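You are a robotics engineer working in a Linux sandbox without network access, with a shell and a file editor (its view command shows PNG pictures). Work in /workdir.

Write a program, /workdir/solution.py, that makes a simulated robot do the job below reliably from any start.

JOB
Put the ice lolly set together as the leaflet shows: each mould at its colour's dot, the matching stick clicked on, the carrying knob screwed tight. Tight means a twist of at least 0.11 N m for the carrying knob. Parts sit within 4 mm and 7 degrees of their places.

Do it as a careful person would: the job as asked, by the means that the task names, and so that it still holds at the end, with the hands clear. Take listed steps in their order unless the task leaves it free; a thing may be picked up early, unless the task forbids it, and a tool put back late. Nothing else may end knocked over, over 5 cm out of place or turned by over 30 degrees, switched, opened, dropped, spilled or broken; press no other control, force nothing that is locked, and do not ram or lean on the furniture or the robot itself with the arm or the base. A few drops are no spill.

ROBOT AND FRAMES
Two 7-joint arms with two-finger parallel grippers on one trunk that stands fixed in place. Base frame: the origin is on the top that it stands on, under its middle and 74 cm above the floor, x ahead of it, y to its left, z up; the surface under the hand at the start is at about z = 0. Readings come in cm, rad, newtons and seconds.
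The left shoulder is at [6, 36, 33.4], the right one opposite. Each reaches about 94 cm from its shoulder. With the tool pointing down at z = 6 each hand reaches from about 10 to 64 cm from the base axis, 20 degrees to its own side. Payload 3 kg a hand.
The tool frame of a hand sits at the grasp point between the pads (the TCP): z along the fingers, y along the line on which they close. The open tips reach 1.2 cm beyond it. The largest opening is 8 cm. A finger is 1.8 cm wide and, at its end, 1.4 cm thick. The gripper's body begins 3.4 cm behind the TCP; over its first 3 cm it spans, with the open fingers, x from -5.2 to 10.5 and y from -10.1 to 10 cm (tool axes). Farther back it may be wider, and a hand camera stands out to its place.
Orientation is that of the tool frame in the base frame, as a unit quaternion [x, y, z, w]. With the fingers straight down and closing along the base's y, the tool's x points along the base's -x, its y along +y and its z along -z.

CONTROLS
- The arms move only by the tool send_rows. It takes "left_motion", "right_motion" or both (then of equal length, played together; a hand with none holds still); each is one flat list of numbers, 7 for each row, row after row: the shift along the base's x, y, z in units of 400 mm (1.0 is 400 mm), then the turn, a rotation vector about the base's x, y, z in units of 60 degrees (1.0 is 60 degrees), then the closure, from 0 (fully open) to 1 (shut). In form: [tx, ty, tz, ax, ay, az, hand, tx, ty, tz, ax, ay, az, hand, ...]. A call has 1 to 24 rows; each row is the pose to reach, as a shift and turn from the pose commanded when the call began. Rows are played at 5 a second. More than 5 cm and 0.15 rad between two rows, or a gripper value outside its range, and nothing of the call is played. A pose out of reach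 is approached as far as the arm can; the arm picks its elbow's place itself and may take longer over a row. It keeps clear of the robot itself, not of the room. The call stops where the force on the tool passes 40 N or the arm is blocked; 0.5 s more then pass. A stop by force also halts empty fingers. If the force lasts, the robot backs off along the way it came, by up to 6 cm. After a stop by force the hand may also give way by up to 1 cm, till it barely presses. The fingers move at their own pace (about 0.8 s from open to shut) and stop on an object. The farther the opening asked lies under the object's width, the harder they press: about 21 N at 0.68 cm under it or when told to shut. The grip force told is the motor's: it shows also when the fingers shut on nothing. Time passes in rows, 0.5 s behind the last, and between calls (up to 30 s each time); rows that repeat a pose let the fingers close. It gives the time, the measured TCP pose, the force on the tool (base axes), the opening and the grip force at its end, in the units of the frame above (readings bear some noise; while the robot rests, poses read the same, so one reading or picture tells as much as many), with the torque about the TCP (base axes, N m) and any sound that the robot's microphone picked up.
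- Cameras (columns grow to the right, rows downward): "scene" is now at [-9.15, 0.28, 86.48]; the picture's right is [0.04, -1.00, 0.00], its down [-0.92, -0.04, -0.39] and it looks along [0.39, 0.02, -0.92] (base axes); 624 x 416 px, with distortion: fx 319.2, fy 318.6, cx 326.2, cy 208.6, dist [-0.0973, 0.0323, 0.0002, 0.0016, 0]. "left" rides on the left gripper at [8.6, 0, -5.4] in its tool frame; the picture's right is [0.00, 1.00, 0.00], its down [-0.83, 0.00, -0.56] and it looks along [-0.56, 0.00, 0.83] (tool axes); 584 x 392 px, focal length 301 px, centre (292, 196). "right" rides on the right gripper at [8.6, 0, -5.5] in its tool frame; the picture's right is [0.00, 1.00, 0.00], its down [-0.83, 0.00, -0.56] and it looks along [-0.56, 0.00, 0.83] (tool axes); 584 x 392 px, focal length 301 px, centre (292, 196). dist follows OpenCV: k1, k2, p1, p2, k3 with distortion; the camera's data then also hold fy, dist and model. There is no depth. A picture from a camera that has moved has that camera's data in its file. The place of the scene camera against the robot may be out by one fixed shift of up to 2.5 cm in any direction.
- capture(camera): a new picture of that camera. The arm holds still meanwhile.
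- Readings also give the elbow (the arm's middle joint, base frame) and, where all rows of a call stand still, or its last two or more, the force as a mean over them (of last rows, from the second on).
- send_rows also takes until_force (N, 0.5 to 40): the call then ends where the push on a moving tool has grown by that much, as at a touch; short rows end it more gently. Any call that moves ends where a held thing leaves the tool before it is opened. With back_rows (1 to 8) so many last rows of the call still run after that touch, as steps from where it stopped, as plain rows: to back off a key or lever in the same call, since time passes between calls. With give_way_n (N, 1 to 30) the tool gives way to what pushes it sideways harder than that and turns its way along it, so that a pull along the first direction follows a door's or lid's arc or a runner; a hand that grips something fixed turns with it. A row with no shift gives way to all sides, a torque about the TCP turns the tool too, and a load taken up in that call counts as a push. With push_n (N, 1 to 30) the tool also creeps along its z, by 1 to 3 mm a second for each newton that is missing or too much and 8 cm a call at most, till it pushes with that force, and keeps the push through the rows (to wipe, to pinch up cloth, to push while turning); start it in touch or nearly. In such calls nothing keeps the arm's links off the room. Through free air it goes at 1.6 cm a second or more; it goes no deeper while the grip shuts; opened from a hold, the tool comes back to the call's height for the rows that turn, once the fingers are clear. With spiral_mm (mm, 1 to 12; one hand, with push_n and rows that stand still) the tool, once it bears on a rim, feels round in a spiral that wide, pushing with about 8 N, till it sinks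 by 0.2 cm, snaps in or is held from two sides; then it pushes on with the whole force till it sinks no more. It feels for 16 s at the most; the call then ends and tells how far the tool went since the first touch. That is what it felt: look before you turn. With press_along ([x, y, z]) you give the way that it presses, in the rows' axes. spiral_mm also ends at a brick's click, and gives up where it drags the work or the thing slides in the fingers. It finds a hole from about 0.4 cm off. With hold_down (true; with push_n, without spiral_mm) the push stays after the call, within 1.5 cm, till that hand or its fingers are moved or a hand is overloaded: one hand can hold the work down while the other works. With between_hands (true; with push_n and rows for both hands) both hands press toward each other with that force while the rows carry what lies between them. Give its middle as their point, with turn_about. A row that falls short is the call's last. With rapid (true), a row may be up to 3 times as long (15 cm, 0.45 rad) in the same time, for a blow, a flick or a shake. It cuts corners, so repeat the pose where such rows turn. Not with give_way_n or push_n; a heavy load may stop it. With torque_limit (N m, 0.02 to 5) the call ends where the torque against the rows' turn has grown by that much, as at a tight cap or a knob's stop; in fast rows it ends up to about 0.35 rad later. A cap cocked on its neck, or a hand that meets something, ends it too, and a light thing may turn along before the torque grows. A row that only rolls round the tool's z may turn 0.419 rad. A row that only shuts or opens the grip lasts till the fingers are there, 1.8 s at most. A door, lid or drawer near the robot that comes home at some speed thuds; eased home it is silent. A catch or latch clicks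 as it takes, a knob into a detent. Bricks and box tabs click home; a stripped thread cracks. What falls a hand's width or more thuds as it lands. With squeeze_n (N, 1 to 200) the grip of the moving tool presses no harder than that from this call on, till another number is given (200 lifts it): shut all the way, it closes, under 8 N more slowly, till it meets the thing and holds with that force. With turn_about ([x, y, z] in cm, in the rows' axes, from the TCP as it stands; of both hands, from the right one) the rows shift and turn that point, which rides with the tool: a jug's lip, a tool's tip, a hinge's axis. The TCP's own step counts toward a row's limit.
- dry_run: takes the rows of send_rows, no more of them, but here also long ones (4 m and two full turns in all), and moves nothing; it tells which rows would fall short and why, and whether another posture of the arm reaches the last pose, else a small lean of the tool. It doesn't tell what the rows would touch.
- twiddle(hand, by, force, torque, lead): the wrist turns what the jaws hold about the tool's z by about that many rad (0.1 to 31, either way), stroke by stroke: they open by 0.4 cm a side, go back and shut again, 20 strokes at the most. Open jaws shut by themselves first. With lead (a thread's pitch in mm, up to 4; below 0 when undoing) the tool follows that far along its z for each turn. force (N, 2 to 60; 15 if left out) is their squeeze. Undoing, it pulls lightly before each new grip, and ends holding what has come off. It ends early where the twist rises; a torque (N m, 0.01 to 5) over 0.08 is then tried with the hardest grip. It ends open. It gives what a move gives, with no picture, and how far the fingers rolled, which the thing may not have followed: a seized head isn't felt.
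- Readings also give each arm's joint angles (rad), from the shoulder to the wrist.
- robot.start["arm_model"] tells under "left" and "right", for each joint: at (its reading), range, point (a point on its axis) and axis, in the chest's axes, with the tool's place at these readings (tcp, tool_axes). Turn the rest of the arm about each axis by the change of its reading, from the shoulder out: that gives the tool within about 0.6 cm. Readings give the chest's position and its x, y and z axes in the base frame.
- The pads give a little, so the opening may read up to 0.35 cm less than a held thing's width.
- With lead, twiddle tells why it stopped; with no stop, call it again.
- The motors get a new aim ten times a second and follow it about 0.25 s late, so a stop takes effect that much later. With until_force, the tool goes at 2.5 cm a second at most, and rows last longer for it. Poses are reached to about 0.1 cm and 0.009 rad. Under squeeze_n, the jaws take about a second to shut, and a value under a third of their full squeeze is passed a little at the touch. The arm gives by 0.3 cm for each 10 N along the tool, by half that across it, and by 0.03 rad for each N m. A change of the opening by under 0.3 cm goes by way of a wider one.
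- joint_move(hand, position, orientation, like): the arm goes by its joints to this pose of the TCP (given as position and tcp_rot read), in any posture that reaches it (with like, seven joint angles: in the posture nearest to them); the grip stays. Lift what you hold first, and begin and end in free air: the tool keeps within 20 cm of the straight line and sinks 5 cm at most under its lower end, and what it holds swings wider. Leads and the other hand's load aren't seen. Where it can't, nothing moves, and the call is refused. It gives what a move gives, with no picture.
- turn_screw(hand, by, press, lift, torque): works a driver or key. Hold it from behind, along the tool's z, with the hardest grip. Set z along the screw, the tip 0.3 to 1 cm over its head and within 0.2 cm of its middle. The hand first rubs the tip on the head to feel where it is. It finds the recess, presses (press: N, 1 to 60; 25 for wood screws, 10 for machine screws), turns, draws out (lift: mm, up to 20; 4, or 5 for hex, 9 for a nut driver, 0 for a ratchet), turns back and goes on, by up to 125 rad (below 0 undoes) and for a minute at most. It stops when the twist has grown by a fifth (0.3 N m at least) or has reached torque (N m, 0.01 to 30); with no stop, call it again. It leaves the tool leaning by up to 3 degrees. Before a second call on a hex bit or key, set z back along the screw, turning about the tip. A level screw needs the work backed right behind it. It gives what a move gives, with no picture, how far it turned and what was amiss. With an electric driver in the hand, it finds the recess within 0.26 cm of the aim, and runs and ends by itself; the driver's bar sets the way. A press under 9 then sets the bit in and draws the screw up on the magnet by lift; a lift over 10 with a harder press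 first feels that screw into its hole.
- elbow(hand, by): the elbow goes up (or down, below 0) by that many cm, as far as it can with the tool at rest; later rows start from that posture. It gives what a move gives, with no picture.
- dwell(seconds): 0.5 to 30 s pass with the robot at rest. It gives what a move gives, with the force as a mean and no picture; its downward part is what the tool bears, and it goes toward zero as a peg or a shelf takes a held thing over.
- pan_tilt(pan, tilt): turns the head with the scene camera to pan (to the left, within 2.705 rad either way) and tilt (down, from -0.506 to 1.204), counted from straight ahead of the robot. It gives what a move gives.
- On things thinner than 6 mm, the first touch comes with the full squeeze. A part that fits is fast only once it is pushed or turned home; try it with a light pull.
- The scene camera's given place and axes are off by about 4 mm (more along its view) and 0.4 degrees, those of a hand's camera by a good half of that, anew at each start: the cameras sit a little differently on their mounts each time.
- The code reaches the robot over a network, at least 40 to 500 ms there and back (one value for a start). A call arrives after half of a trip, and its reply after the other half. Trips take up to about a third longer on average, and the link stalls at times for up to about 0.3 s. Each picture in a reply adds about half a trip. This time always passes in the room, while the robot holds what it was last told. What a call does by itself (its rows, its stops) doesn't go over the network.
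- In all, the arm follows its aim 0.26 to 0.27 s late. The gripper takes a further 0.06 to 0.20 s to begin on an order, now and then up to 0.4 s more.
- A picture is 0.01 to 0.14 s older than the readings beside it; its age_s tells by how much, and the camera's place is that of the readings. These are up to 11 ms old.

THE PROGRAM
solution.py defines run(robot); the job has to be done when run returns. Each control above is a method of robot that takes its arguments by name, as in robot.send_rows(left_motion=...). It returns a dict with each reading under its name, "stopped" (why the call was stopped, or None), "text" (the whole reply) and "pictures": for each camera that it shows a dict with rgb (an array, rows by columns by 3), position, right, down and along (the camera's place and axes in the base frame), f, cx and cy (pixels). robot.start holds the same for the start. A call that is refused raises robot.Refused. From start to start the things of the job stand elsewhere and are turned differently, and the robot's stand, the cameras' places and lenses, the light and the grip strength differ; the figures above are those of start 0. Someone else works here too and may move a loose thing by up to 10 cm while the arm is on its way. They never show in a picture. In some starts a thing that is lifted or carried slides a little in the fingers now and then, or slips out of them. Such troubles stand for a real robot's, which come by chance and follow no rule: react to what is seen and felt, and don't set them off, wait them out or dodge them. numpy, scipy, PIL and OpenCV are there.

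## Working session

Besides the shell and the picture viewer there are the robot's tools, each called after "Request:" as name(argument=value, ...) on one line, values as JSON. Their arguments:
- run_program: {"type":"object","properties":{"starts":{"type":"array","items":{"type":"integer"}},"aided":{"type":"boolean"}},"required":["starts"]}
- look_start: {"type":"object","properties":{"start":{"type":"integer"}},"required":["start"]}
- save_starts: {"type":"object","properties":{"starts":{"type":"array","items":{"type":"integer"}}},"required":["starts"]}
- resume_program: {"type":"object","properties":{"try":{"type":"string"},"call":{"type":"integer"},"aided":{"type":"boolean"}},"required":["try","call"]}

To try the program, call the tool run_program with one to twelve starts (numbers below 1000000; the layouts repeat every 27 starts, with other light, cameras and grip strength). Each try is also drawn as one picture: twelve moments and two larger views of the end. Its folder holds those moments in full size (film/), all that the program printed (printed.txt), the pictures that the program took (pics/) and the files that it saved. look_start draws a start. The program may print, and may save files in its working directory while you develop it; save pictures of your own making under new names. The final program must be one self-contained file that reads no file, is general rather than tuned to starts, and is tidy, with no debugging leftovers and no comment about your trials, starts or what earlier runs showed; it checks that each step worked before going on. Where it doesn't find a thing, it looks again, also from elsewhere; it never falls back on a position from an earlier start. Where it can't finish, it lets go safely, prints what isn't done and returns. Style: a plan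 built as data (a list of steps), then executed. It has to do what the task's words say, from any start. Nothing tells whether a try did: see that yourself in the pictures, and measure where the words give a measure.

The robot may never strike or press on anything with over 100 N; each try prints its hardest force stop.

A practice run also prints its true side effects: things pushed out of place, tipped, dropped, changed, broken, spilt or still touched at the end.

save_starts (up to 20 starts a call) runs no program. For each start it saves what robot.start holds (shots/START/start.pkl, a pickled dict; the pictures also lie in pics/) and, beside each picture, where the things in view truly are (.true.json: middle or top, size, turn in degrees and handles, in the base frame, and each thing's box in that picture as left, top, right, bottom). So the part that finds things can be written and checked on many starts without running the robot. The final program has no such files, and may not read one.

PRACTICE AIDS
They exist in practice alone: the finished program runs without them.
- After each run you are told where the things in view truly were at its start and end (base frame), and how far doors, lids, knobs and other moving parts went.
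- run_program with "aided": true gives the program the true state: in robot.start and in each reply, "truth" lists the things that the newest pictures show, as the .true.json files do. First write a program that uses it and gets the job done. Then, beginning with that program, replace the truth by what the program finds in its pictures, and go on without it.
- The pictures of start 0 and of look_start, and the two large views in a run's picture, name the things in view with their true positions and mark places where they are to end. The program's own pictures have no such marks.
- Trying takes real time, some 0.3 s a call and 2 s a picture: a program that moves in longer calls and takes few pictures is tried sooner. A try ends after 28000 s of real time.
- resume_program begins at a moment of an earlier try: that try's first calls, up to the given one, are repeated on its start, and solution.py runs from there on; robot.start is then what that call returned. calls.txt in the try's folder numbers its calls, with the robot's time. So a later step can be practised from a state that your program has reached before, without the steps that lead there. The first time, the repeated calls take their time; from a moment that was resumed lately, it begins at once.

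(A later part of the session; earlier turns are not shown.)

```bash
cd /workdir && cat src/80_handling.py tools/devlog.py
```

```text
# ----------------------------------------------------------------------------
# Handling the parts.
# ----------------------------------------------------------------------------

TOUCH = 3.0

# How far above its seat a part meets the rim if it is off; with how many newtons it feels
# for its way in, and is pushed home; how far apart the tries are.
Fitting = namedtuple("Fitting", "entry feel push hop")
FITTINGS = {MOULD: Fitting(4.6, 2.5, 5, 0.28), STICK: Fitting(0.55, 8, 14, 0.32), KNOB: Fitting(0.45, 2.5, 4, 0.17)}
HOPS = np.concatenate([[0 * EX], ring(1, 0, 6)[[0, 3, 1, 4, 2, 5]], ring(1.9, 0, 12)[np.arange(12) * 5 % 12]])

KNOB_GRIP, KNOB_WIDTH, KNOB_FLATS = 4.55, 3.05, np.pi / 6
THREAD_PITCH, SCREWED_DOWN = 0.125, 10.3
TIGHT = 0.2


class Worker:
    def __init__(self, link):
        self.scene = Scene(link.start)
        self.robot = Robot(link, self.scene)
        self.eyes, self.planner = Eyes(self.robot), Planner(self.robot)

    def get_ready(self):
        """Takes both hands up and back, clear of whatever may stand on the table."""
        for hand in self.robot.hands:
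            up = raised(hand.aim, max(0, 36 - hand.aim[2, 3]))
            self.robot.glide(hand, up, step=4)
            if up[0, 3] > 52:
                self.robot.glide(hand, shift(52 - up[0, 3], 0, 2) @ up, step=4)
            self.robot.rest(hand)

    def let_go(self, hand):
        """Opens the fingers and draws them back."""
        self.robot.jaws(hand, hand.release)
        hand.load = None
        self.robot.glide(hand, backed(hand.aim, HOVER))

    def take(self, hand, part, grip, part_pose):
        """Goes in from hovering and shuts the fingers on a part; backs out if that fails."""
        robot, tool = self.robot, part_pose @ grip.tool
        hand.release = grip.opening
        robot.glide(hand, backed(tool, HOVER))
        robot.glide(hand, tool, step=0.8, until_force=TOUCH)
        if length(hand.lag(tool)) > 0.45:
            self.let_go(hand)
            raise Trouble("the fingers did not get all the way in")
        off = difference(np.eye(4), inverse(hand.tool) @ tool) * [1, 0, 1, 0, 1, 0]
        robot.jaws(hand, 0)
        if grip.width > 0.6 and hand.opening < 0.08:
            self.let_go(hand)
            raise Trouble("the fingers shut on nothing")
        hand.load, hand.held = part, nudged(np.eye(4), off) @ inverse(grips_of(part.shape).tool[grip.number])

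    def pick_up(self, part):
        robot = self.robot
        self.eyes.locate(part)
        hand, grip, posture, way_out = self.planner.pick(part)
        part.failed_grips.append(part.pose @ grip.tool)
        robot.jaws(hand, grip.opening)
        robot.go(hand, posture, backed(part.pose @ grip.tool, HOVER))
        self.eyes.confirm(hand, part)
        if self.planner.surroundings(part)[0].gap(gripper(grip.opening).at(part.pose @ grip.tool)) < -0.1:
            raise Trouble("there is less room than it seemed")
        self.take(hand, part, grip, part.pose)
        start = hand.aim
        part.forget()
        for by in way_out:
            if not robot.glide(hand, shift(by) @ start, step=0.8, until_force=10):
                self.scene.outdated = True
                self.let_go(hand)
                raise Trouble("it did not come away")
        return hand

    def hold_over_table(self, hand):
        """Takes a hand, with its fingers down, above a bare spot of the table."""
        spots = lattice(np.arange(18, 57, 4), np.arange(-48, self.scene.left - 10, 4), [3])
        room = (self.scene.solids() + self.scene.feet)[1:].distances(spots).min(-1)
        cost = 0.01 * length(spots - hand.tool[:3, 3]) - 0.5 * room.clip(0, 13)
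        some = np.argsort(cost)[:40]
        tools = (shift(spots[some])[:, None] @ turn(1, np.pi) @ turn(2, np.arange(6) * np.pi / 3)).reshape(-1, 4, 4)
        q, effort = self.planner.reach(hand, np.stack([tools, raised(tools, 12)], 1))
        best = (effort + np.repeat(cost[some], 6)).argmin()
        if effort[best] == np.inf:
            raise NoWay("there is no bare spot within reach")
        self.robot.go(hand, q[best], raised(tools[best], 12))

    def check_load(self, hand, views=None):
        """Measures how the load lies in the fingers; gives it up if that cannot be made out."""
        seen = self.eyes.inspect(hand, views or [self.robot.picture(hand, hand.load)])
        if seen is not None and seen < 0.45:
            self.put_down(hand)
            raise Trouble("it is not in the fingers as it should be")

    def put_down(self, hand):
        """Lays whatever the fingers hold on the table."""
        self.scene.outdated = True
        if hand.opening > 0.08:
            self.hold_over_table(hand)
            self.robot.glide(hand, raised(hand.aim, 1.6 - hand.aim[2, 3]), step=0.6, until_force=TOUCH - 1)
        hand.release = min(hand.opening + 2.5, WIDEST)
        self.let_go(hand)

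    def pass_over(self, giver):
        """Gives the load to the other hand, which takes it in a better grip."""
        robot, taker, part = self.robot, self.robot.other(giver), giver.load
        grip, giver_posture, giver_tool, taker_posture, taker_tool = self.planner.passing(giver, giver.release)
        robot.jaws(taker, grip.opening)
        robot.go(giver, giver_posture, giver_tool)
        robot.travel(taker, taker_posture, taker_tool)
        self.check_load(giver, [robot.picture(hand, part) for hand in (giver, taker)])
        tool = giver.tool @ giver.held @ grip.tool
        if gripper(giver.release).at(giver.tool).gap(gripper(grip.opening).at(tool)) < 0.2:
            raise Trouble("it has slid in the fingers")
        self.take(taker, part, grip, giver.tool @ giver.held)
        self.let_go(giver)
        return taker

    def bring(self, part):
        """Brings a part above its seat in a grip that can set it in; gives the hand and that seat."""
        if self.scene.outdated:
            self.eyes.survey(OVERVIEW)
        hand = self.robot.holder(part)
        if hand:
            self.hold_over_table(hand)
        else:
            hand = self.pick_up(part)
        for _ in range(4):
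            self.check_load(hand)
            (cost,), (posture,), (seat,) = self.planner.settings(hand, part, inverse(hand.held)[None], [hand.release])
            if cost < 2.5 * PASSING_COST:
                self.robot.go(hand, posture, raised(self.scene.rack.pose @ seat @ inverse(hand.held), RISE))
                return hand, seat
            hand = self.pass_over(hand)
        raise Trouble("no grip was found to set it in with")

    def lower(self, hand, seat):
        """Lowers the load into its seat and pushes it home; comes back up if it does not go in."""
        robot = self.robot
        view = robot.picture(hand, hand.load)
        self.eyes.inspect(hand, [view], may_pivot=False)
        target = self.eyes.find_seat(hand, view, seat)
        goal = target @ inverse(hand.held)
        if self.scene.in_rack().gap(gripper(hand.release).at(goal)) < 0.1:
            raise Trouble("it has slid in the fingers")
        robot.glide(hand, raised(goal, RISE))
        if hand.load.shape is KNOB:
            goal = self.feel_for_stud(hand, goal)
        if not (self.find_way_in(hand, goal) and self.push_home(hand, goal)):
            robot.glide(hand, raised(hand.aim, goal[2, 3] + RISE - hand.aim[2, 3]))
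            raise Trouble("it did not go into its seat")
        return target

    def feel_for_stud(self, hand, goal):
        """Touches the stud's top with the rim of the knob's foot; gives the goal at its true height."""
        fitting = FITTINGS[KNOB]
        above = shift(0.5 * unit(goal[:3, 1] * [1, 1, 0]) + (fitting.entry + 0.7) * EZ) @ goal
        self.robot.glide(hand, above, step=0.4, until_force=fitting.feel + 2)
        self.robot.glide(hand, raised(above, -1.4), step=0.15, until_force=fitting.feel)
        error = -hand.lag(goal)[2] - fitting.entry
        self.robot.glide(hand, raised(hand.aim, 0.6 if abs(error) < 0.5 else RISE))
        if abs(error) >= 0.5:
            raise Trouble("the stud was not felt where it should be")
        return raised(goal, error)

    def find_way_in(self, hand, goal):
        """Feels for the opening, hop by hop around where it was seen; tells whether the load is in it."""
        robot, fitting = self.robot, FITTINGS[hand.load.shape]
        across = unit(goal[:3, 1] * [1, 1, 0])
        for offset in fitting.hop * HOPS @ [np.cross(across, EZ), across, EZ]:
            above = shift(offset + (fitting.entry + 0.5) * EZ) @ goal
            if not robot.glide(hand, above, step=0.4, until_force=fitting.feel + 2):
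                return False
            robot.glide(hand, raised(above, -1.2), step=0.15, until_force=fitting.feel)
            if self.clicked() or -hand.lag(goal)[2] < fitting.entry - 0.25:
                return True
        return False

    def clicked(self):
        return any("snap" in sound for sound in self.robot.sounds)

    def press(self, hand, depth, force):
        self.robot.glide(hand, raised(hand.aim, -depth), step=0.25, until_force=force)

    def push_home(self, hand, goal):
        """Pushes the load down; tells whether it has got to its seat."""
        fitting = FITTINGS[hand.load.shape]
        if not self.clicked():
            self.press(hand, hand.aim[2, 3] - goal[2, 3] + 0.8, fitting.push)
        if hand.load.shape is STICK and not self.clicked():
            # With the pads loose, the fingertips press on the lid and the stick can right itself.
            self.robot.jaws(hand, hand.opening + 0.45)
            self.press(hand, 2.2, fitting.push)
            return True
        if hand.load.shape is KNOB:
            axis = shift((hand.aim @ hand.held)[:3, 3])
            self.robot.glide(hand, axis @ turn(2, -min(0.8, hand.room_to_roll()[1] - 0.05)) @ inverse(axis) @ hand.aim)
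        return self.clicked() or abs(hand.lag(goal)[2]) < 0.45

    def set_in(self, part):
        """Sets a mould into the rack, clicks a stick onto its mould, or starts the knob on its thread."""
        hand, seat = self.bring(part)
        self.robot.sounds.clear()
        target = self.lower(hand, seat)
        self.let_go(hand)
        part.pose, part.match, part.is_set = target, 1.0, True
        if (part.shape is STICK and not self.clicked()) or not self.eyes.sits_right(part, [self.robot.picture(hand)]):
            part.is_set = False
            raise self.eyes.lose_track(part)

    def tighten(self, knob):
        """Turns the knob stroke by stroke.  A push holds the light rack still meanwhile."""
        robot = self.robot
        if self.scene.outdated:
            self.eyes.survey(OVERVIEW)
        hand, posture, tool = self.planner.from_above(knob, knob.pose[:3, 3] + KNOB_GRIP * EZ)
        hand.release = KNOB_WIDTH + 1.5
        robot.jaws(hand, hand.release)
        robot.go(hand, posture, tool)
        self.eyes.find_rack_again(robot.picture(hand), self.scene.in_rack())
        for _ in range(16):
            head = shift(knob.pose[:3, 3] + KNOB_GRIP * EZ)
            robot.roll(hand, -max(0, (hand.room_to_roll()[0] - 0.2) // KNOB_FLATS) * KNOB_FLATS)
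            if robot.glide(hand, head @ frame_along(-EZ, hand.aim[:3, 0]), step=0.8, until_force=TOUCH):
                robot.jaws(hand, 0)
            if abs(hand.opening - KNOB_WIDTH) > 0.25:
                break
            knob.is_tight = self.stroke(hand, knob)
            robot.jaws(hand, hand.release)
            if knob.is_tight:
                break
        self.let_go(hand)
        if not knob.is_tight:
            raise self.eyes.lose_track(knob)

    def stroke(self, hand, knob):
        """Turns the knob as far as the wrist goes; tells whether it is down and tight."""
        robot, before = self.robot, hand.q[6]
        angle = hand.room_to_roll()[1] - 0.4
        robot.glide(hand, raised(hand.aim, -0.3))
        ran_free = robot.roll(hand, angle, 0.08 + THREAD_PITCH * angle / (2 * np.pi), torque_limit=TIGHT)
        height = knob.pose[2, 3] - THREAD_PITCH * abs(hand.q[6] - before) / (2 * np.pi)
        knob.pose = raised(knob.pose, max(height, SCREWED_DOWN) - knob.pose[2, 3])
        if ran_free:
            return False
        robot.rows(hand, [raised(hand.aim, -0.2) @ turn(2, 0.06)] + [raised(hand.aim, -0.2) @ turn(2, 0.12)] * 4)
        return hand.torque[2] > TIGHT and height < SCREWED_DOWN + 0.3

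    def withdraw(self):
        """Lays down whatever is still held and takes the hands away."""
        for hand in self.robot.hands:
            with contextlib.suppress(Trouble):
                if hand.load:
                    self.put_down(hand)
                self.robot.rest(hand)
# ---- development logging (never part of the final program)
import pickle, time, traceback
np.set_printoptions(precision=2, suppress=True, linewidth=200)
_LOG = dict(events=[], pics=[]); _OUT = open('dev.txt', 'w'); _S = dict(truth={}, t=0.0, n=0, w=None)
def _say(*a): print(f"[{_S['n']} {_S['t']:.0f}s]", *a, file=_OUT, flush=True)
def _true(part):
    return _S['truth'].get('carrying knob' if part.name == 'knob' else 'lolly rack' if part.name == 'rack' else part.name.replace(' ', ' lolly '))
def _err(part, T):
    t = _true(part)
    if t is None or T is None: return ''
    yaw = (np.degrees(np.arctan2(T[1, 0], T[0, 0])) - t['yaw'] + 90) % 180 - 90
    return f" ERR {T[:3, 3] - t['centre']} tilt {np.degrees(np.arccos(T[2, 2].clip(-1, 1))):.0f}/{t['tilt']} yaw {yaw:.0f}"
def _state(w):
    s = w.scene
    return dict(parts={n: (p.pose, p.match, p.is_set) for n, p in s.parts.items()}, rack=s.rack.pose, stand=s.stand.pose, leaf=s.leaflet.pose,
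                heaps=(s.heaps.T, s.heaps.half), table=(s.back, s.right, s.left),
                hands={h.name: dict(q=h.q, tool=h.tool, opening=h.opening, held=h.held, load=h.load and h.load.name, release=h.release, off=h.lens.offset, gains=h.lens.gains) for h in w.robot.hands})
class _Link:
    def __init__(s, link): s.link, s.start, s.Refused = link, link.start, link.Refused
    def __getattr__(s, name):
        def call(**k):
            _S['n'] += 1; before = _state(_S['w'])['hands']
            try: r = getattr(s.link, name)(**k)
            except s.link.Refused as e:
                _LOG.setdefault('jm', []).append((False, k.get('hand'), k.get('like'), before)); _say('REFUSED', name, str(e)[:200], k.get('hand'), np.array(k.get('like', [])), 'from', [h.q for h in _S['w'].robot.hands]); raise
            _S['t'] = r.get('time', _S['t'])
            if name == 'capture':
                _S['truth'] = {t['name']: t for t in r.get('truth') or []}
                p = dict(r['pictures'][k['camera']]); p['rgb'] = cv2.imencode('.png', np.asarray(p['rgb']))[1]
                _LOG['pics'].append(dict(n=_S['n'], cam=k['camera'], pic=p, truth=_S['truth'], state=_state(_S['w'])))
                _say('  pic', len(_LOG['pics']) - 1, k['camera'])
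            else:
                h = k.get('hand') or ('left' if 'left_motion' in k else 'right')
                _say('  ', name, h, np.array(r[h + '_position']), 'o', r[h + '_opening'], 'F', r[h + '_wrist_force'], 'Tz', r[h + '_wrist_torque'][2],
                     {a: b for a, b in k.items() if a not in ('hand', 'position', 'like', 'orientation') and 'motion' not in a} or '', (r['stopped'] or '').replace('the force on the tool changed by as much as was asked; the commanded pose now lies on the row\'s line, as far along as the tool got', 'FORCE')[:150],
                     'HEARD ' + str(r['heard']) if r.get('heard') else '', 'SHORT' if any('out of reach' in a for a in r) else '',
                     f"DQ like {np.array(k['like'])} got {np.array(r[h + '_joint angles'])}" if 'like' in k and np.abs(np.array(r[h + '_joint angles']) - k['like']).max() > 0.15 else '')
                _S['last'] = r
                if 'like' in k: _LOG.setdefault('jm', []).append((True, h, k['like'], before))
            return r
        return call
def _wrap(cls, name, show):
    f = getattr(cls, name)
    def g(self, *a, **k):
        t = time.process_time(); r = f(self, *a, **k)
        _say(name, show(self, r, *a, **k), f'({time.process_time() - t:.1f}s)'); return r
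    setattr(cls, name, g)
def _grip(g, sh):
    b = grips_of(sh)[g.number]
    return f"z{b.tool[2, 3]:.1f} w{g.width} p{np.degrees(np.arccos(-b.tool[2, 2].clip(-1, 1))):.0f} s{g.short} k{np.degrees(apart(b.tool, g.tool)[1]):.0f}"
_wrap(Planner, 'pick', lambda s, r, p: (_LOG['events'].append(('pick', p.name, _state(_S['w']))), f'{p.name} {r[0].name} {_grip(r[1], p.shape)} q{r[2]}')[1])
_wrap(Planner, 'passing', lambda s, r, g, o: f'{_grip(r[0], g.load.shape)}')
_wrap(Eyes, 'survey', lambda s, r, o: (_LOG['events'].append(('survey', '', _state(_S['w']))), ' '.join(f'{n[:3]}{n.split()[-1][0]}:{p.match:.2f}' for n, p in s.scene.parts.items()))[1])
_wrap(Eyes, 'refit', lambda s, r, p, v, *a: f'{p.name} {r[1]:.2f} moved {difference(p.pose, r[0])}' + _err(p, r[0]))
_wrap(Eyes, 'inspect', lambda s, r, h, v, **k: f'{h.load.name} {r and round(r, 2)} held {h.held[:3, 3]} z{h.held[:3, 2]}' + _err(h.load, h.tool @ h.held))
_wrap(Eyes, 'find_seat', lambda s, r, h, v, seat: f'{r[:3, 3]}' + (_err(s.scene.parts[h.load.colour + ' mould'], raised(r, -3.1)) if h.load.shape is STICK else _err(s.scene.rack, raised(s.scene.rack.pose, 3.2))))
_wrap(Eyes, 'sits_right', lambda s, r, p, v: f'{p.name} {r} off {(inverse(s.scene.rack.pose @ p.seat) @ p.pose)[:3, 3]}' + _err(p, p.pose))
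_rows = Robot.rows
def _rows2(self, hand, poses, **o):
    r = _rows(self, hand, poses, **o)
    if r: _LOG.setdefault('lags', []).append((_S['n'], difference(hand.tool, poses[-1]), difference(poses[0], poses[-1]), len(poses), hand.q))
    return r
Robot.rows = _rows2
_winit = Worker.__init__
def _init(self, link): _winit(self, link); _S['w'] = self
Worker.__init__ = _init
_print = print
def print(*a, **k):
    _print(*a, **k)
    if 'file' not in k: _say('PRINT', *a)
_run = run
def run(robot):
    _LOG['start'] = {k: v for k, v in robot.start.items() if k != 'pictures'}
    try: _run(_Link(robot))
    except Exception: print(traceback.format_exc()[-900:])
    finally:
        _LOG['events'].append(('end', '', _state(_S['w']))); pickle.dump(_LOG, open('log.pkl', 'wb')); _print(f"calls {_S['n']} pics {len(_LOG['pics'])} cpu {time.process_time():.0f}")
```

```bash
cd /workdir && ls runs tools && cat tools/rl.py && cat tools/x_knob.py | head -60 && tail -60 runs/021_start24/dev.txt | cut -c1-220
```

```text
runs:
003_start0
004_start0
005_start13
005_start15
006_start3
006_start4
007_start13
008_start0
008_start1
008_start11
008_start14
008_start15
008_start17
008_start19
008_start2
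008_start23
008_start24
008_start6
008_start9
009_start15
009_start2
009_start23
009_start24
010_start15
010_start2
010_start24
011_start15
012_start2
013_start0
013_start15
013_start24
013_start6
014_start15
015_start0
016_start15
017_start6
018_start15
018_start24
018_start6
019_start15
020_start15
021_start0
021_start15
021_start24
021_start3
021_start4
021_start6

tools:
colstat.py
dev.py
devlog.py
ev.sh
exlib.py
kin0.py
montage.py
moved.py
ortho.py
overlay2.py
overlay3.py
overlay_arm.py
pv.py
rl.py
showlog.py
testfind.py
testplan.py
x_dry.py
x_knob.py
x_mini.py
"""Replay loader for runs made with devlog."""
from dev import *
class Link:
    def __init__(s,d): s.start=d
class Run:
    def __init__(s,name):
        s.dir=f'/workdir/runs/{name}' if not name.startswith('/') else name
        s.start=int(re.search(r'start(\d+)',name).group(1)); s.L=pickle.load(open(s.dir+'/log.pkl','rb'))
        s.d=s.L.get('start') or pickle.load(open(f'/workdir/shots/{s.start%27}/start.pkl','rb')); s.pics=s.L['pics']; s.events=s.L['events']
    def worker(s,st):
        w=Worker(Link(s.d)); sc=w.scene
        sc.rack.pose,sc.stand.pose,sc.leaflet.pose=st['rack'],st['stand'],st['leaf']; sc.heaps=Boxes(*st['heaps']); sc.back,sc.right,sc.left=st['table']
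        if st['leaf'] is not None: sc.unseen=Boxes(); sc.outdated=False
        for n,p in sc.parts.items(): p.pose,p.match,p.is_set=st['parts'][n]
        for h in w.robot.hands:
            x=st['hands'][h.name]; h.q,h.tool,h.opening,h.held,h.release=x['q'],x['tool'],x['opening'],x['held'],x['release']; h.aim=h.tool
            h.load=sc.parts[x['load']] if x['load'] else None; h.lens.offset,h.lens.gains=x['off'],x['gains']
        return w
    def view(s,k,w=None,of_load=True):
        """worker at picture k (or the lenses of w), hand, view, truth"""
        P=s.pics[k]; w2=s.worker(P['state']); h=w2.robot.hands[P['cam']=='right']
        p=dict(P['pic']); p['rgb']=cv2.imdecode(p['rgb'],1)
        ld=next((x.load for x in w2.robot.hands if x.load),None) if of_load else None
        v=View(p,h.tool,(w or w2).robot.hands[P['cam']=='right'].lens,joined(x.outline(ld) for x in w2.robot.hands)); v.k=k
        return w2,h,v,P['truth']
def tname(n): return 'carrying knob' if n=='knob' else 'lolly rack' if n=='rack' else n.replace(' ',' lolly ')
def show_edges(v,edges,T,sc=3,centre=None,size=(500,900)):
    im=cv2.resize(v.rgb[...,::-1].astype(np.uint8),None,fx=sc,fy=sc,interpolation=cv2.INTER_CUBIC)
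    for e in edges:
        if e.view is not v: continue
        for (u,x),wt in zip((e.pixels+.5)*sc,e.weights):
            if wt>0.05: cv2.circle(im,(int(u),int(x)),1+int(wt>0.5),(0,0,255),-1)
        for u,x in (v.project(apply(T,e.points))[0]+.5)*sc: cv2.circle(im,(int(u),int(x)),1,(255,0,0),-1)
    u,x=((v.project(np.asarray(T[:3,3] if centre is None else centre))[0])*sc).clip(-1e4,1e4)
    return cv2.warpAffine(im,np.float32([[1,0,size[0]/2-u],[0,1,size[1]/2-x]]),size)
def _screw(self, part):
    robot = self.robot
    hand, seat = self.bring(part)
    view = robot.picture(hand, hand.load)
    self.eyes.inspect(hand, [view], may_pivot=False)
    target = self.eyes.find_seat(hand, view, seat)
    goal = target @ inverse(hand.held)
    robot.glide(hand, raised(goal, RISE))
    def roll(by, step, **o):
        n = int(np.ceil(abs(by) / step))
        return robot.rows(hand, [hand.aim @ turn(2, by * k / n) for k in range(1, n + 1)], **o)
    def state(tag):
        r = _S['last']; robot.link.capture(camera=hand.name); tr = _S['truth']
        k, rk = tr.get('carrying knob', {}), tr.get('lolly rack', {})
        print(tag, hand.tool[:3, 3], 'h', round(-hand.lag(goal)[2], 2), 'q7', round(hand.q[6], 2), 'T', r[hand.name + '_wrist_torque'], 'F', r[hand.name + '_wrist_force'][2], 'o', hand.opening,
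              'K', np.array(k.get('centre', [0, 0, 0])) - np.array(rk.get('centre', [0, 0, 0])) * [1, 1, 0], k.get('yaw'), k.get('tilt'), 'R', rk.get('yaw'), (r['stopped'] or '')[:70], r.get('heard') or '')
        return r
    robot.glide(hand, raised(goal, 1.9), step=0.5, until_force=3); state('above')
    for off in (0.6, 0.45, 0.3, 0.15, -0.3, -0.45, 0):
        above = shift(off * unit(goal[:3, 1] * [1, 1, 0]) + 1.8 * EZ) @ goal
        robot.glide(hand, above, step=0.5)
        robot.glide(hand, shift(hand.lag(above) * [1, 1, 0] - 1.5 * EZ) @ above, step=0.15, until_force=2.5); state(f'off {off}')
        if off: robot.glide(hand, raised(hand.aim, 1.0))
    sign = hand.arm.mirror
    r0 = min(4.5, 1.9 - hand.q[6] * sign if sign < 0 else hand.arm.high[6] - 0.15 - hand.q[6]); print('first', r0, sign, hand.arm.low[6], hand.arm.high[6], _S['last'].get(hand.name + " joints allow a turn about the tool's z of"))
    room = lambda: (hand.arm.high[6] - hand.q[6], hand.q[6] - hand.arm.low[6])[::int(sign)]
    if room()[0] > 0.6: roll(room()[0] - 0.25, 0.3, push_n=6, torque_limit=0.12); state('first stroke')
    robot.glide(hand, raised(hand.aim, 0.6), step=0.1, until_force=2); state('pull')
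    robot.glide(hand, raised(hand.aim, -1.0), step=0.1, until_force=2.5); state('down')
    robot.jaws(hand, KNOB_OPENING); state('open')
    robot.glide(hand, shift(target[:3, 3] + (KNOB_GRIP + 0.87) * EZ) @ frame_along(-EZ, hand.tool[:3, 0]))
    def back(): 
        by = np.floor((room()[1] - 0.2) / (np.pi / 6)) * np.pi / 6
        robot.jaws(hand, KNOB_OPENING)
        if by > 0: roll(-by, 0.41)
        robot.jaws(hand, 0)
    for stroke in range(12):
        back()
        ok = roll(room()[0] - 0.25, 0.41, push_n=8, torque_limit=0.12); r = state(f'stroke {stroke}')
        if not ok or -hand.lag(shift(target[:3, 3] + KNOB_GRIP * EZ))[2] < 0.1: break
    for stroke in range(4):
        if not ok: break
        back()
        for k in range(3):
            ok = roll(min(1.7, room()[0] - 0.2), 0.08, push_n=8, torque_limit=0.08)
            if not ok: break
        r = state(f'slow {stroke}')
    print(r['text'][-700:])
    if room()[0] < 1.6:
        robot.jaws(hand, KNOB_OPENING); roll(-np.pi / 2, 0.41); robot.jaws(hand, 0)
    for k in range(12):
        robot.rows(hand, [hand.aim @ turn(2, 0.1)] * 5); state(f'step {k}')
    part.pose, part.match, part.is_set = target, 1.0, True
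    hand.release = KNOB_OPENING; self.let_go(hand)
PLAN = [Step(Worker.set_in, "orange mould", "orange"), Step(Worker.set_in, "blue mould", "blue"), Step(Worker.set_in, "orange stick", "stick"), Step(_screw, "knob", "knob")]
ATTEMPTS = 3
[439 917s]    send_rows left [34.96 -4.92 20.6 ] o 4.56 F [0.0, 0.1, -0.2] Tz -0.02     
[440 920s]    send_rows left [35.23 -4.99 15.59] o 4.56 F [0.1, 1.0, 0.4] Tz 0.0 {'until_force': 3.0}    
[441 922s]    send_rows left [35.22 -4.98 15.59] o 3.05 F [-0.4, -0.3, 0.0] Tz 0.03     
[442 923s]    send_rows left [35.23 -5.   15.59] o 3.05 F [-1.4, 1.2, 7.7] Tz -0.01     
[443 927s]    send_rows left [35.16 -4.97 15.48] o 3.05 F [-5.5, 3.6, 11.3] Tz -0.03 {'torque_limit': 0.2}    
[444 929s]    send_rows left [35.15 -4.96 15.47] o 4.54 F [-0.2, 0.6, 0.9] Tz 0.01     
[445 933s]    send_rows left [35.2  -4.93 15.06] o 4.54 F [-0.6, 0.3, 0.7] Tz -0.01     
[446 934s]    send_rows left [35.2  -5.02 15.48] o 4.54 F [0.1, -0.2, 0.7] Tz 0.0 {'until_force': 3.0}    
[447 935s]    send_rows left [35.21 -5.02 15.47] o 3.04 F [-0.4, -0.3, 0.3] Tz 0.01     
[448 936s]    send_rows left [35.21 -5.03 15.47] o 3.04 F [-2.1, 1.6, 7.4] Tz -0.03     
[449 940s]    send_rows left [35.19 -5.02 15.37] o 3.04 F [-1.6, 5.0, 10.3] Tz -0.02 {'torque_limit': 0.2}    
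[450 942s]    send_rows left [35.18 -5.01 15.36] o 4.55 F [0.5, 0.1, 0.0] Tz 0.02     
[451 946s]    send_rows left [35.17 -5.01 15.01] o 4.55 F [-0.3, 0.8, 0.7] Tz -0.03     
[452 947s]    send_rows left [35.2  -4.99 15.33] o 4.55 F [-0.5, 0.4, -1.2] Tz -0.02 {'until_force': 3.0}    
[453 948s]    send_rows left [35.21 -5.01 15.32] o 3.05 F [1.2, -1.5, -0.5] Tz 0.02     
[454 950s]    send_rows left [35.21 -5.02 15.32] o 3.05 F [-0.6, 1.3, 4.8] Tz 0.01     
[455 954s]    send_rows left [35.2  -5.02 15.22] o 3.05 F [-1.3, -0.4, 10.5] Tz -0.02 {'torque_limit': 0.2}    
[456 956s]    send_rows left [35.19 -5.02 15.22] o 4.55 F [-0.4, -0.2, -0.3] Tz 0.0     
[457 960s]    send_rows left [35.23 -5.03 14.95] o 4.55 F [0.5, 0.9, 0.4] Tz 0.0     
[458 961s]    send_rows left [35.24 -5.02 15.24] o 4.55 F [0.0, -0.1, -0.9] Tz 0.02 {'until_force': 3.0}    
[459 962s]    send_rows left [35.23 -5.01 15.24] o 3.04 F [-0.6, -0.2, 0.2] Tz 0.01     
[460 963s]    send_rows left [35.24 -5.02 15.24] o 3.04 F [-2.3, 2.4, 6.8] Tz -0.01     
[461 967s]    send_rows left [35.17 -5.01 15.13] o 3.04 F [-2.1, 2.2, 8.2] Tz 0.0 {'torque_limit': 0.2}    
[462 969s]    send_rows left [35.16 -5.   15.13] o 4.55 F [-0.5, 1.0, 0.0] Tz 0.04     
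[463 973s]    send_rows left [35.22 -4.97 14.73] o 4.55 F [0.3, -0.2, 0.6] Tz 0.0     
[464 974s]    send_rows left [35.26 -4.98 15.18] o 4.55 F [0.6, 0.3, -0.1] Tz 0.03 {'until_force': 3.0}    
[465 975s]    send_rows left [35.27 -5.   15.17] o 3.04 F [0.3, -1.8, -0.1] Tz 0.0     
[466 976s]    send_rows left [35.28 -5.02 15.17] o 3.04 F [-0.9, 1.1, 7.2] Tz 0.01     
[467 980s]    send_rows left [35.16 -5.   15.06] o 3.04 F [-2.9, 5.1, 9.2] Tz 0.01 {'torque_limit': 0.2}    
[468 982s]    send_rows left [35.15 -4.97 15.05] o 4.58 F [-0.7, -0.1, -0.1] Tz 0.03     
[469 986s]    send_rows left [35.2  -4.96 14.76] o 4.58 F [-0.3, 0.0, 0.5] Tz -0.03     
[470 988s]    send_rows left [35.2  -5.   15.08] o 4.58 F [-1.0, -0.6, -0.4] Tz -0.03 {'until_force': 3.0}    
[471 989s]    send_rows left [35.21 -5.01 15.09] o 3.05 F [0.1, -1.1, 1.0] Tz -0.02     
[472 990s]    send_rows left [35.22 -5.03 15.08] o 3.05 F [-0.9, 1.3, 4.0] Tz 0.0     
[473 994s]    send_rows left [35.2  -5.02 14.97] o 3.05 F [-2.7, 2.1, 9.5] Tz -0.06 {'torque_limit': 0.2}    
[474 996s]    send_rows left [35.19 -5.01 14.96] o 4.53 F [1.2, -0.9, -0.7] Tz 0.02     
[475 1000s]    send_rows left [35.19 -4.96 14.64] o 4.53 F [-0.4, 0.5, 0.0] Tz -0.03     
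[476 1001s]    send_rows left [35.19 -4.96 15.06] o 4.53 F [-0.6, 0.4, 0.0] Tz 0.02 {'until_force': 3.0}    
[477 1003s]    send_rows left [35.19 -4.91 15.06] o 3.03 F [0.1, -2.5, 0.5] Tz 0.01     
[478 1004s]    send_rows left [35.2  -4.92 15.05] o 3.03 F [-1.3, 3.2, 7.6] Tz -0.01     
[479 1008s]    send_rows left [35.18 -4.93 14.96] o 3.03 F [-7.1, 4.0, 12.2] Tz 0.0 {'torque_limit': 0.2}    
[480 1010s]    send_rows left [35.17 -4.91 14.95] o 4.55 F [0.0, 0.2, -0.3] Tz -0.02     
[481 1014s]    send_rows left [35.27 -4.89 14.59] o 4.55 F [0.7, 0.1, 0.3] Tz -0.01     
[482 1015s]    send_rows left [35.26 -4.97 14.94] o 4.55 F [0.1, 0.5, 0.3] Tz -0.01 {'until_force': 3.0}    
[483 1016s]    send_rows left [35.25 -4.95 14.92] o 3.06 F [-1.1, 1.7, 0.0] Tz 0.01     
[484 1018s]    send_rows left [35.24 -4.94 14.91] o 3.06 F [-3.3, 4.1, 7.2] Tz 0.03     
[485 1022s]    send_rows left [35.14 -5.09 14.77] o 3.05 F [-1.2, -1.0, 0.3] Tz 0.1 {'torque_limit': 0.2} stopped in row 16 (left hand): the torque grew by the amount asked; the commanded pose is now the measured one   
[486 1023s]    send_rows left [35.16 -5.04 14.77] o 3.05 F [-2.2, 0.6, 3.6] Tz 0.16     
[487 1025s]    send_rows left [35.17 -5.04 14.65] o 4.55 F [0.2, 0.7, -0.6] Tz 0.0     
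[488 1028s]    send_rows left [35.24 -5.01 14.62] o 4.55 F [-0.3, 0.2, 0.0] Tz -0.02     
[489 1030s]    send_rows left [35.22 -4.92 14.9 ] o 4.55 F [-1.3, -0.5, 0.6] Tz -0.01 {'until_force': 3.0}    
[490 1031s]    send_rows left [35.23 -4.93 14.89] o 3.05 F [0.2, -0.2, 0.0] Tz -0.03     
[491 1033s]    send_rows left [35.24 -4.95 14.89] o 3.05 F [-1.9, 2.9, 7.2] Tz 0.01     
[492 1034s]    send_rows left [35.19 -4.96 14.85] o 3.05 F [-0.6, 1.1, 0.6] Tz 0.05 {'torque_limit': 0.2} stopped in row 2 (left hand): the torque grew by the amount asked; the commanded pose is now the measured one   
[493 1036s]    send_rows left [35.2  -4.97 14.85] o 3.05 F [-2.2, 2.1, 6.1] Tz 0.21     
[494 1037s]    send_rows left [35.22 -4.97 14.86] o 4.56 F [-0.9, 0.7, 0.0] Tz -0.01     
[495 1038s]    send_rows left [35.22 -4.98 14.86] o 4.56 F [0.2, -0.1, -0.7] Tz -0.04     
[496 1040s]    send_rows left [35.23 -4.92 19.72] o 4.56 F [-0.8, -0.1, -0.8] Tz 0.0     
[497 1043s]    joint_move left [43.23 36.   64.38] o 4.56 F [-0.4, -0.1, 0.3] Tz -0.01     
[497 1043s] PRINT The lolly set is put together.
```

```bash
cd /workdir && for s in 0 3 4 6 15 24; do echo == $s; grep -n "PRINT\|REFUSED" runs/021_start$s/dev.txt | cut -c1-260; done; grep -h "send_rows" runs/021_start*/dev.txt | awk '{for(i=1;i<=NF;i++) if($i=="o") print $(i+1)}' | awk '$1<0.9' | sort -n | uniq -c
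```

```text
== 0
306:[245 482s] PRINT Trying to click the red stick on: no way for the left arm.
324:[258 520s] PRINT Trying to click the red stick on: no way for the right arm.
325:[258 520s] PRINT Trying to click the red stick on: no way for the right arm.
326:[258 520s] PRINT Trying to click the red stick on: no way for the right arm.
327:[258 520s] PRINT Trying to click the red stick on: no way for the right arm.
374:[299 643s] PRINT Trying to click the purple stick on: the purple stick is not where it was.
421:[340 727s] PRINT Trying to click the purple stick on: the purple stick is not where it was.
613:[497 1046s] PRINT Trying to start the carrying knob on its stud: it is not in the fingers as it should be.
757:[628 1315s] PRINT Not done: click the red stick on.
== 3
223:[177 338s] PRINT Trying to click the orange stick on: no grip that an arm can reach.
224:[177 338s] PRINT Trying to click the orange stick on: no grip that an arm can reach.
225:[177 338s] PRINT Trying to click the orange stick on: no grip that an arm can reach.
226:[177 338s] PRINT Trying to click the orange stick on: no grip that an arm can reach.
227:[177 338s] PRINT Trying to click the orange stick on: no grip that an arm can reach.
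506:[415 780s] PRINT Not done: click the orange stick on.
== 4
415:[328 628s] PRINT Trying to start the carrying knob on its stud: the knob is not where it was.
453:[362 698s] PRINT Trying to start the carrying knob on its stud: the knob is not where it was.
513:[415 812s] PRINT Trying to start the carrying knob on its stud: it is not in the fingers as it should be.
582:[475 948s] PRINT Trying to start the carrying knob on its stud: it is not in the fingers as it should be.
638:[524 1053s] REFUSED joint_move it found no way there; nothing moved right [ 0.28  0.12  0.15  2.21  0.48  1.77 -2.35] from [array([ 0.01, -0.6 , -0.01,  1.9 , -0.01,  1.6 ,  0.01]), array([ 1.15,  0.86,  0.05,  1.38, -0.15,  0.9 ,  1.48])]
653:[537 1087s] PRINT Trying to start the carrying knob on its stud: it is not in the fingers as it should be.
656:[539 1092s] PRINT Not done: start the carrying knob on its stud; screw the carrying knob tight.
== 6
215:[173 345s] PRINT Trying to click the yellow stick on: there is less room than it seemed.
225:[180 357s] PRINT Trying to click the yellow stick on: the fingers did not get all the way in.
235:[187 368s] PRINT Trying to click the yellow stick on: the fingers did not get all the way in.
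243:[192 377s] PRINT Trying to click the yellow stick on: there is less room than it seemed.
244:[192 377s] PRINT Trying to click the yellow stick on: no grip that an arm can reach.
263:[208 410s] REFUSED joint_move it found no way there; nothing moved left [1.05 0.25 0.06 2.11 0.23 0.96 0.77] from [array([ 0.84,  0.89,  0.74,  1.11, -0.53,  1.07, -3.29]), array([-0. , -0.6,  0. ,  1.9,  0. ,  1.6,  0. ])]
317:[250 489s] REFUSED joint_move it found no way there; nothing moved left [ 0.44  0.15  0.09  2.55  0.84  1.02 -0.4 ] from [array([ 1.25, -0.12, -0.16,  2.58,  0.47,  0.08,  1.32]), array([-0. , -0.6,  0. ,  1.9,  0. ,  1.6,  0. ])]
495:[399 751s] PRINT Trying to start the carrying knob on its stud: it did not go into its seat.
628:[527 966s] PRINT Trying to screw the carrying knob tight: the knob is not where it was.
756:[653 1136s] PRINT Not done: click the yellow stick on.
== 15
273:[220 512s] REFUSED joint_move it found no way there; nothing moved right [-0.86  0.39  2.14  2.35 -0.38  1.04 -0.82] from [array([ 0. , -0.6, -0. ,  1.9,  0. ,  1.6,  0. ]), array([-0.45, -0.02,  1.37,  2.45, -0.1 ,  1.04, -1.17])]
337:[269 614s] REFUSED joint_move it found no way there; nothing moved right [ 0.67  0.08 -0.38  2.37  0.74  1.66 -2.45] from [array([ 0. , -0.6, -0. ,  1.9,  0. ,  1.6, -0. ]), array([ 0.56,  0.38,  0.09,  2.24, -0.26,  0.79,  0.74])]
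526:[440 978s] PRINT The lolly set is put together.
== 24
74:[64 154s] PRINT Trying to set the orange mould at its dot: the fingers did not get all the way in.
412:[329 684s] REFUSED joint_move it found no way there; nothing moved right [-0.58  0.12  0.74  2.52  0.97  1.57 -2.58] from [array([ 0.01, -0.6 , -0.  ,  1.9 , -0.  ,  1.6 ,  0.  ]), array([-0.78,  0.34,  0.75,  2.72,  1.5 ,  1.8 ,  1.32])]
445:[354 737s] PRINT Trying to click the green stick on: the green stick is not where it was.
602:[497 1043s] PRINT The lolly set is put together.
      9 0.26
      4 0.29
      4 0.3
      6 0.31
      2 0.33
      4 0.87
```

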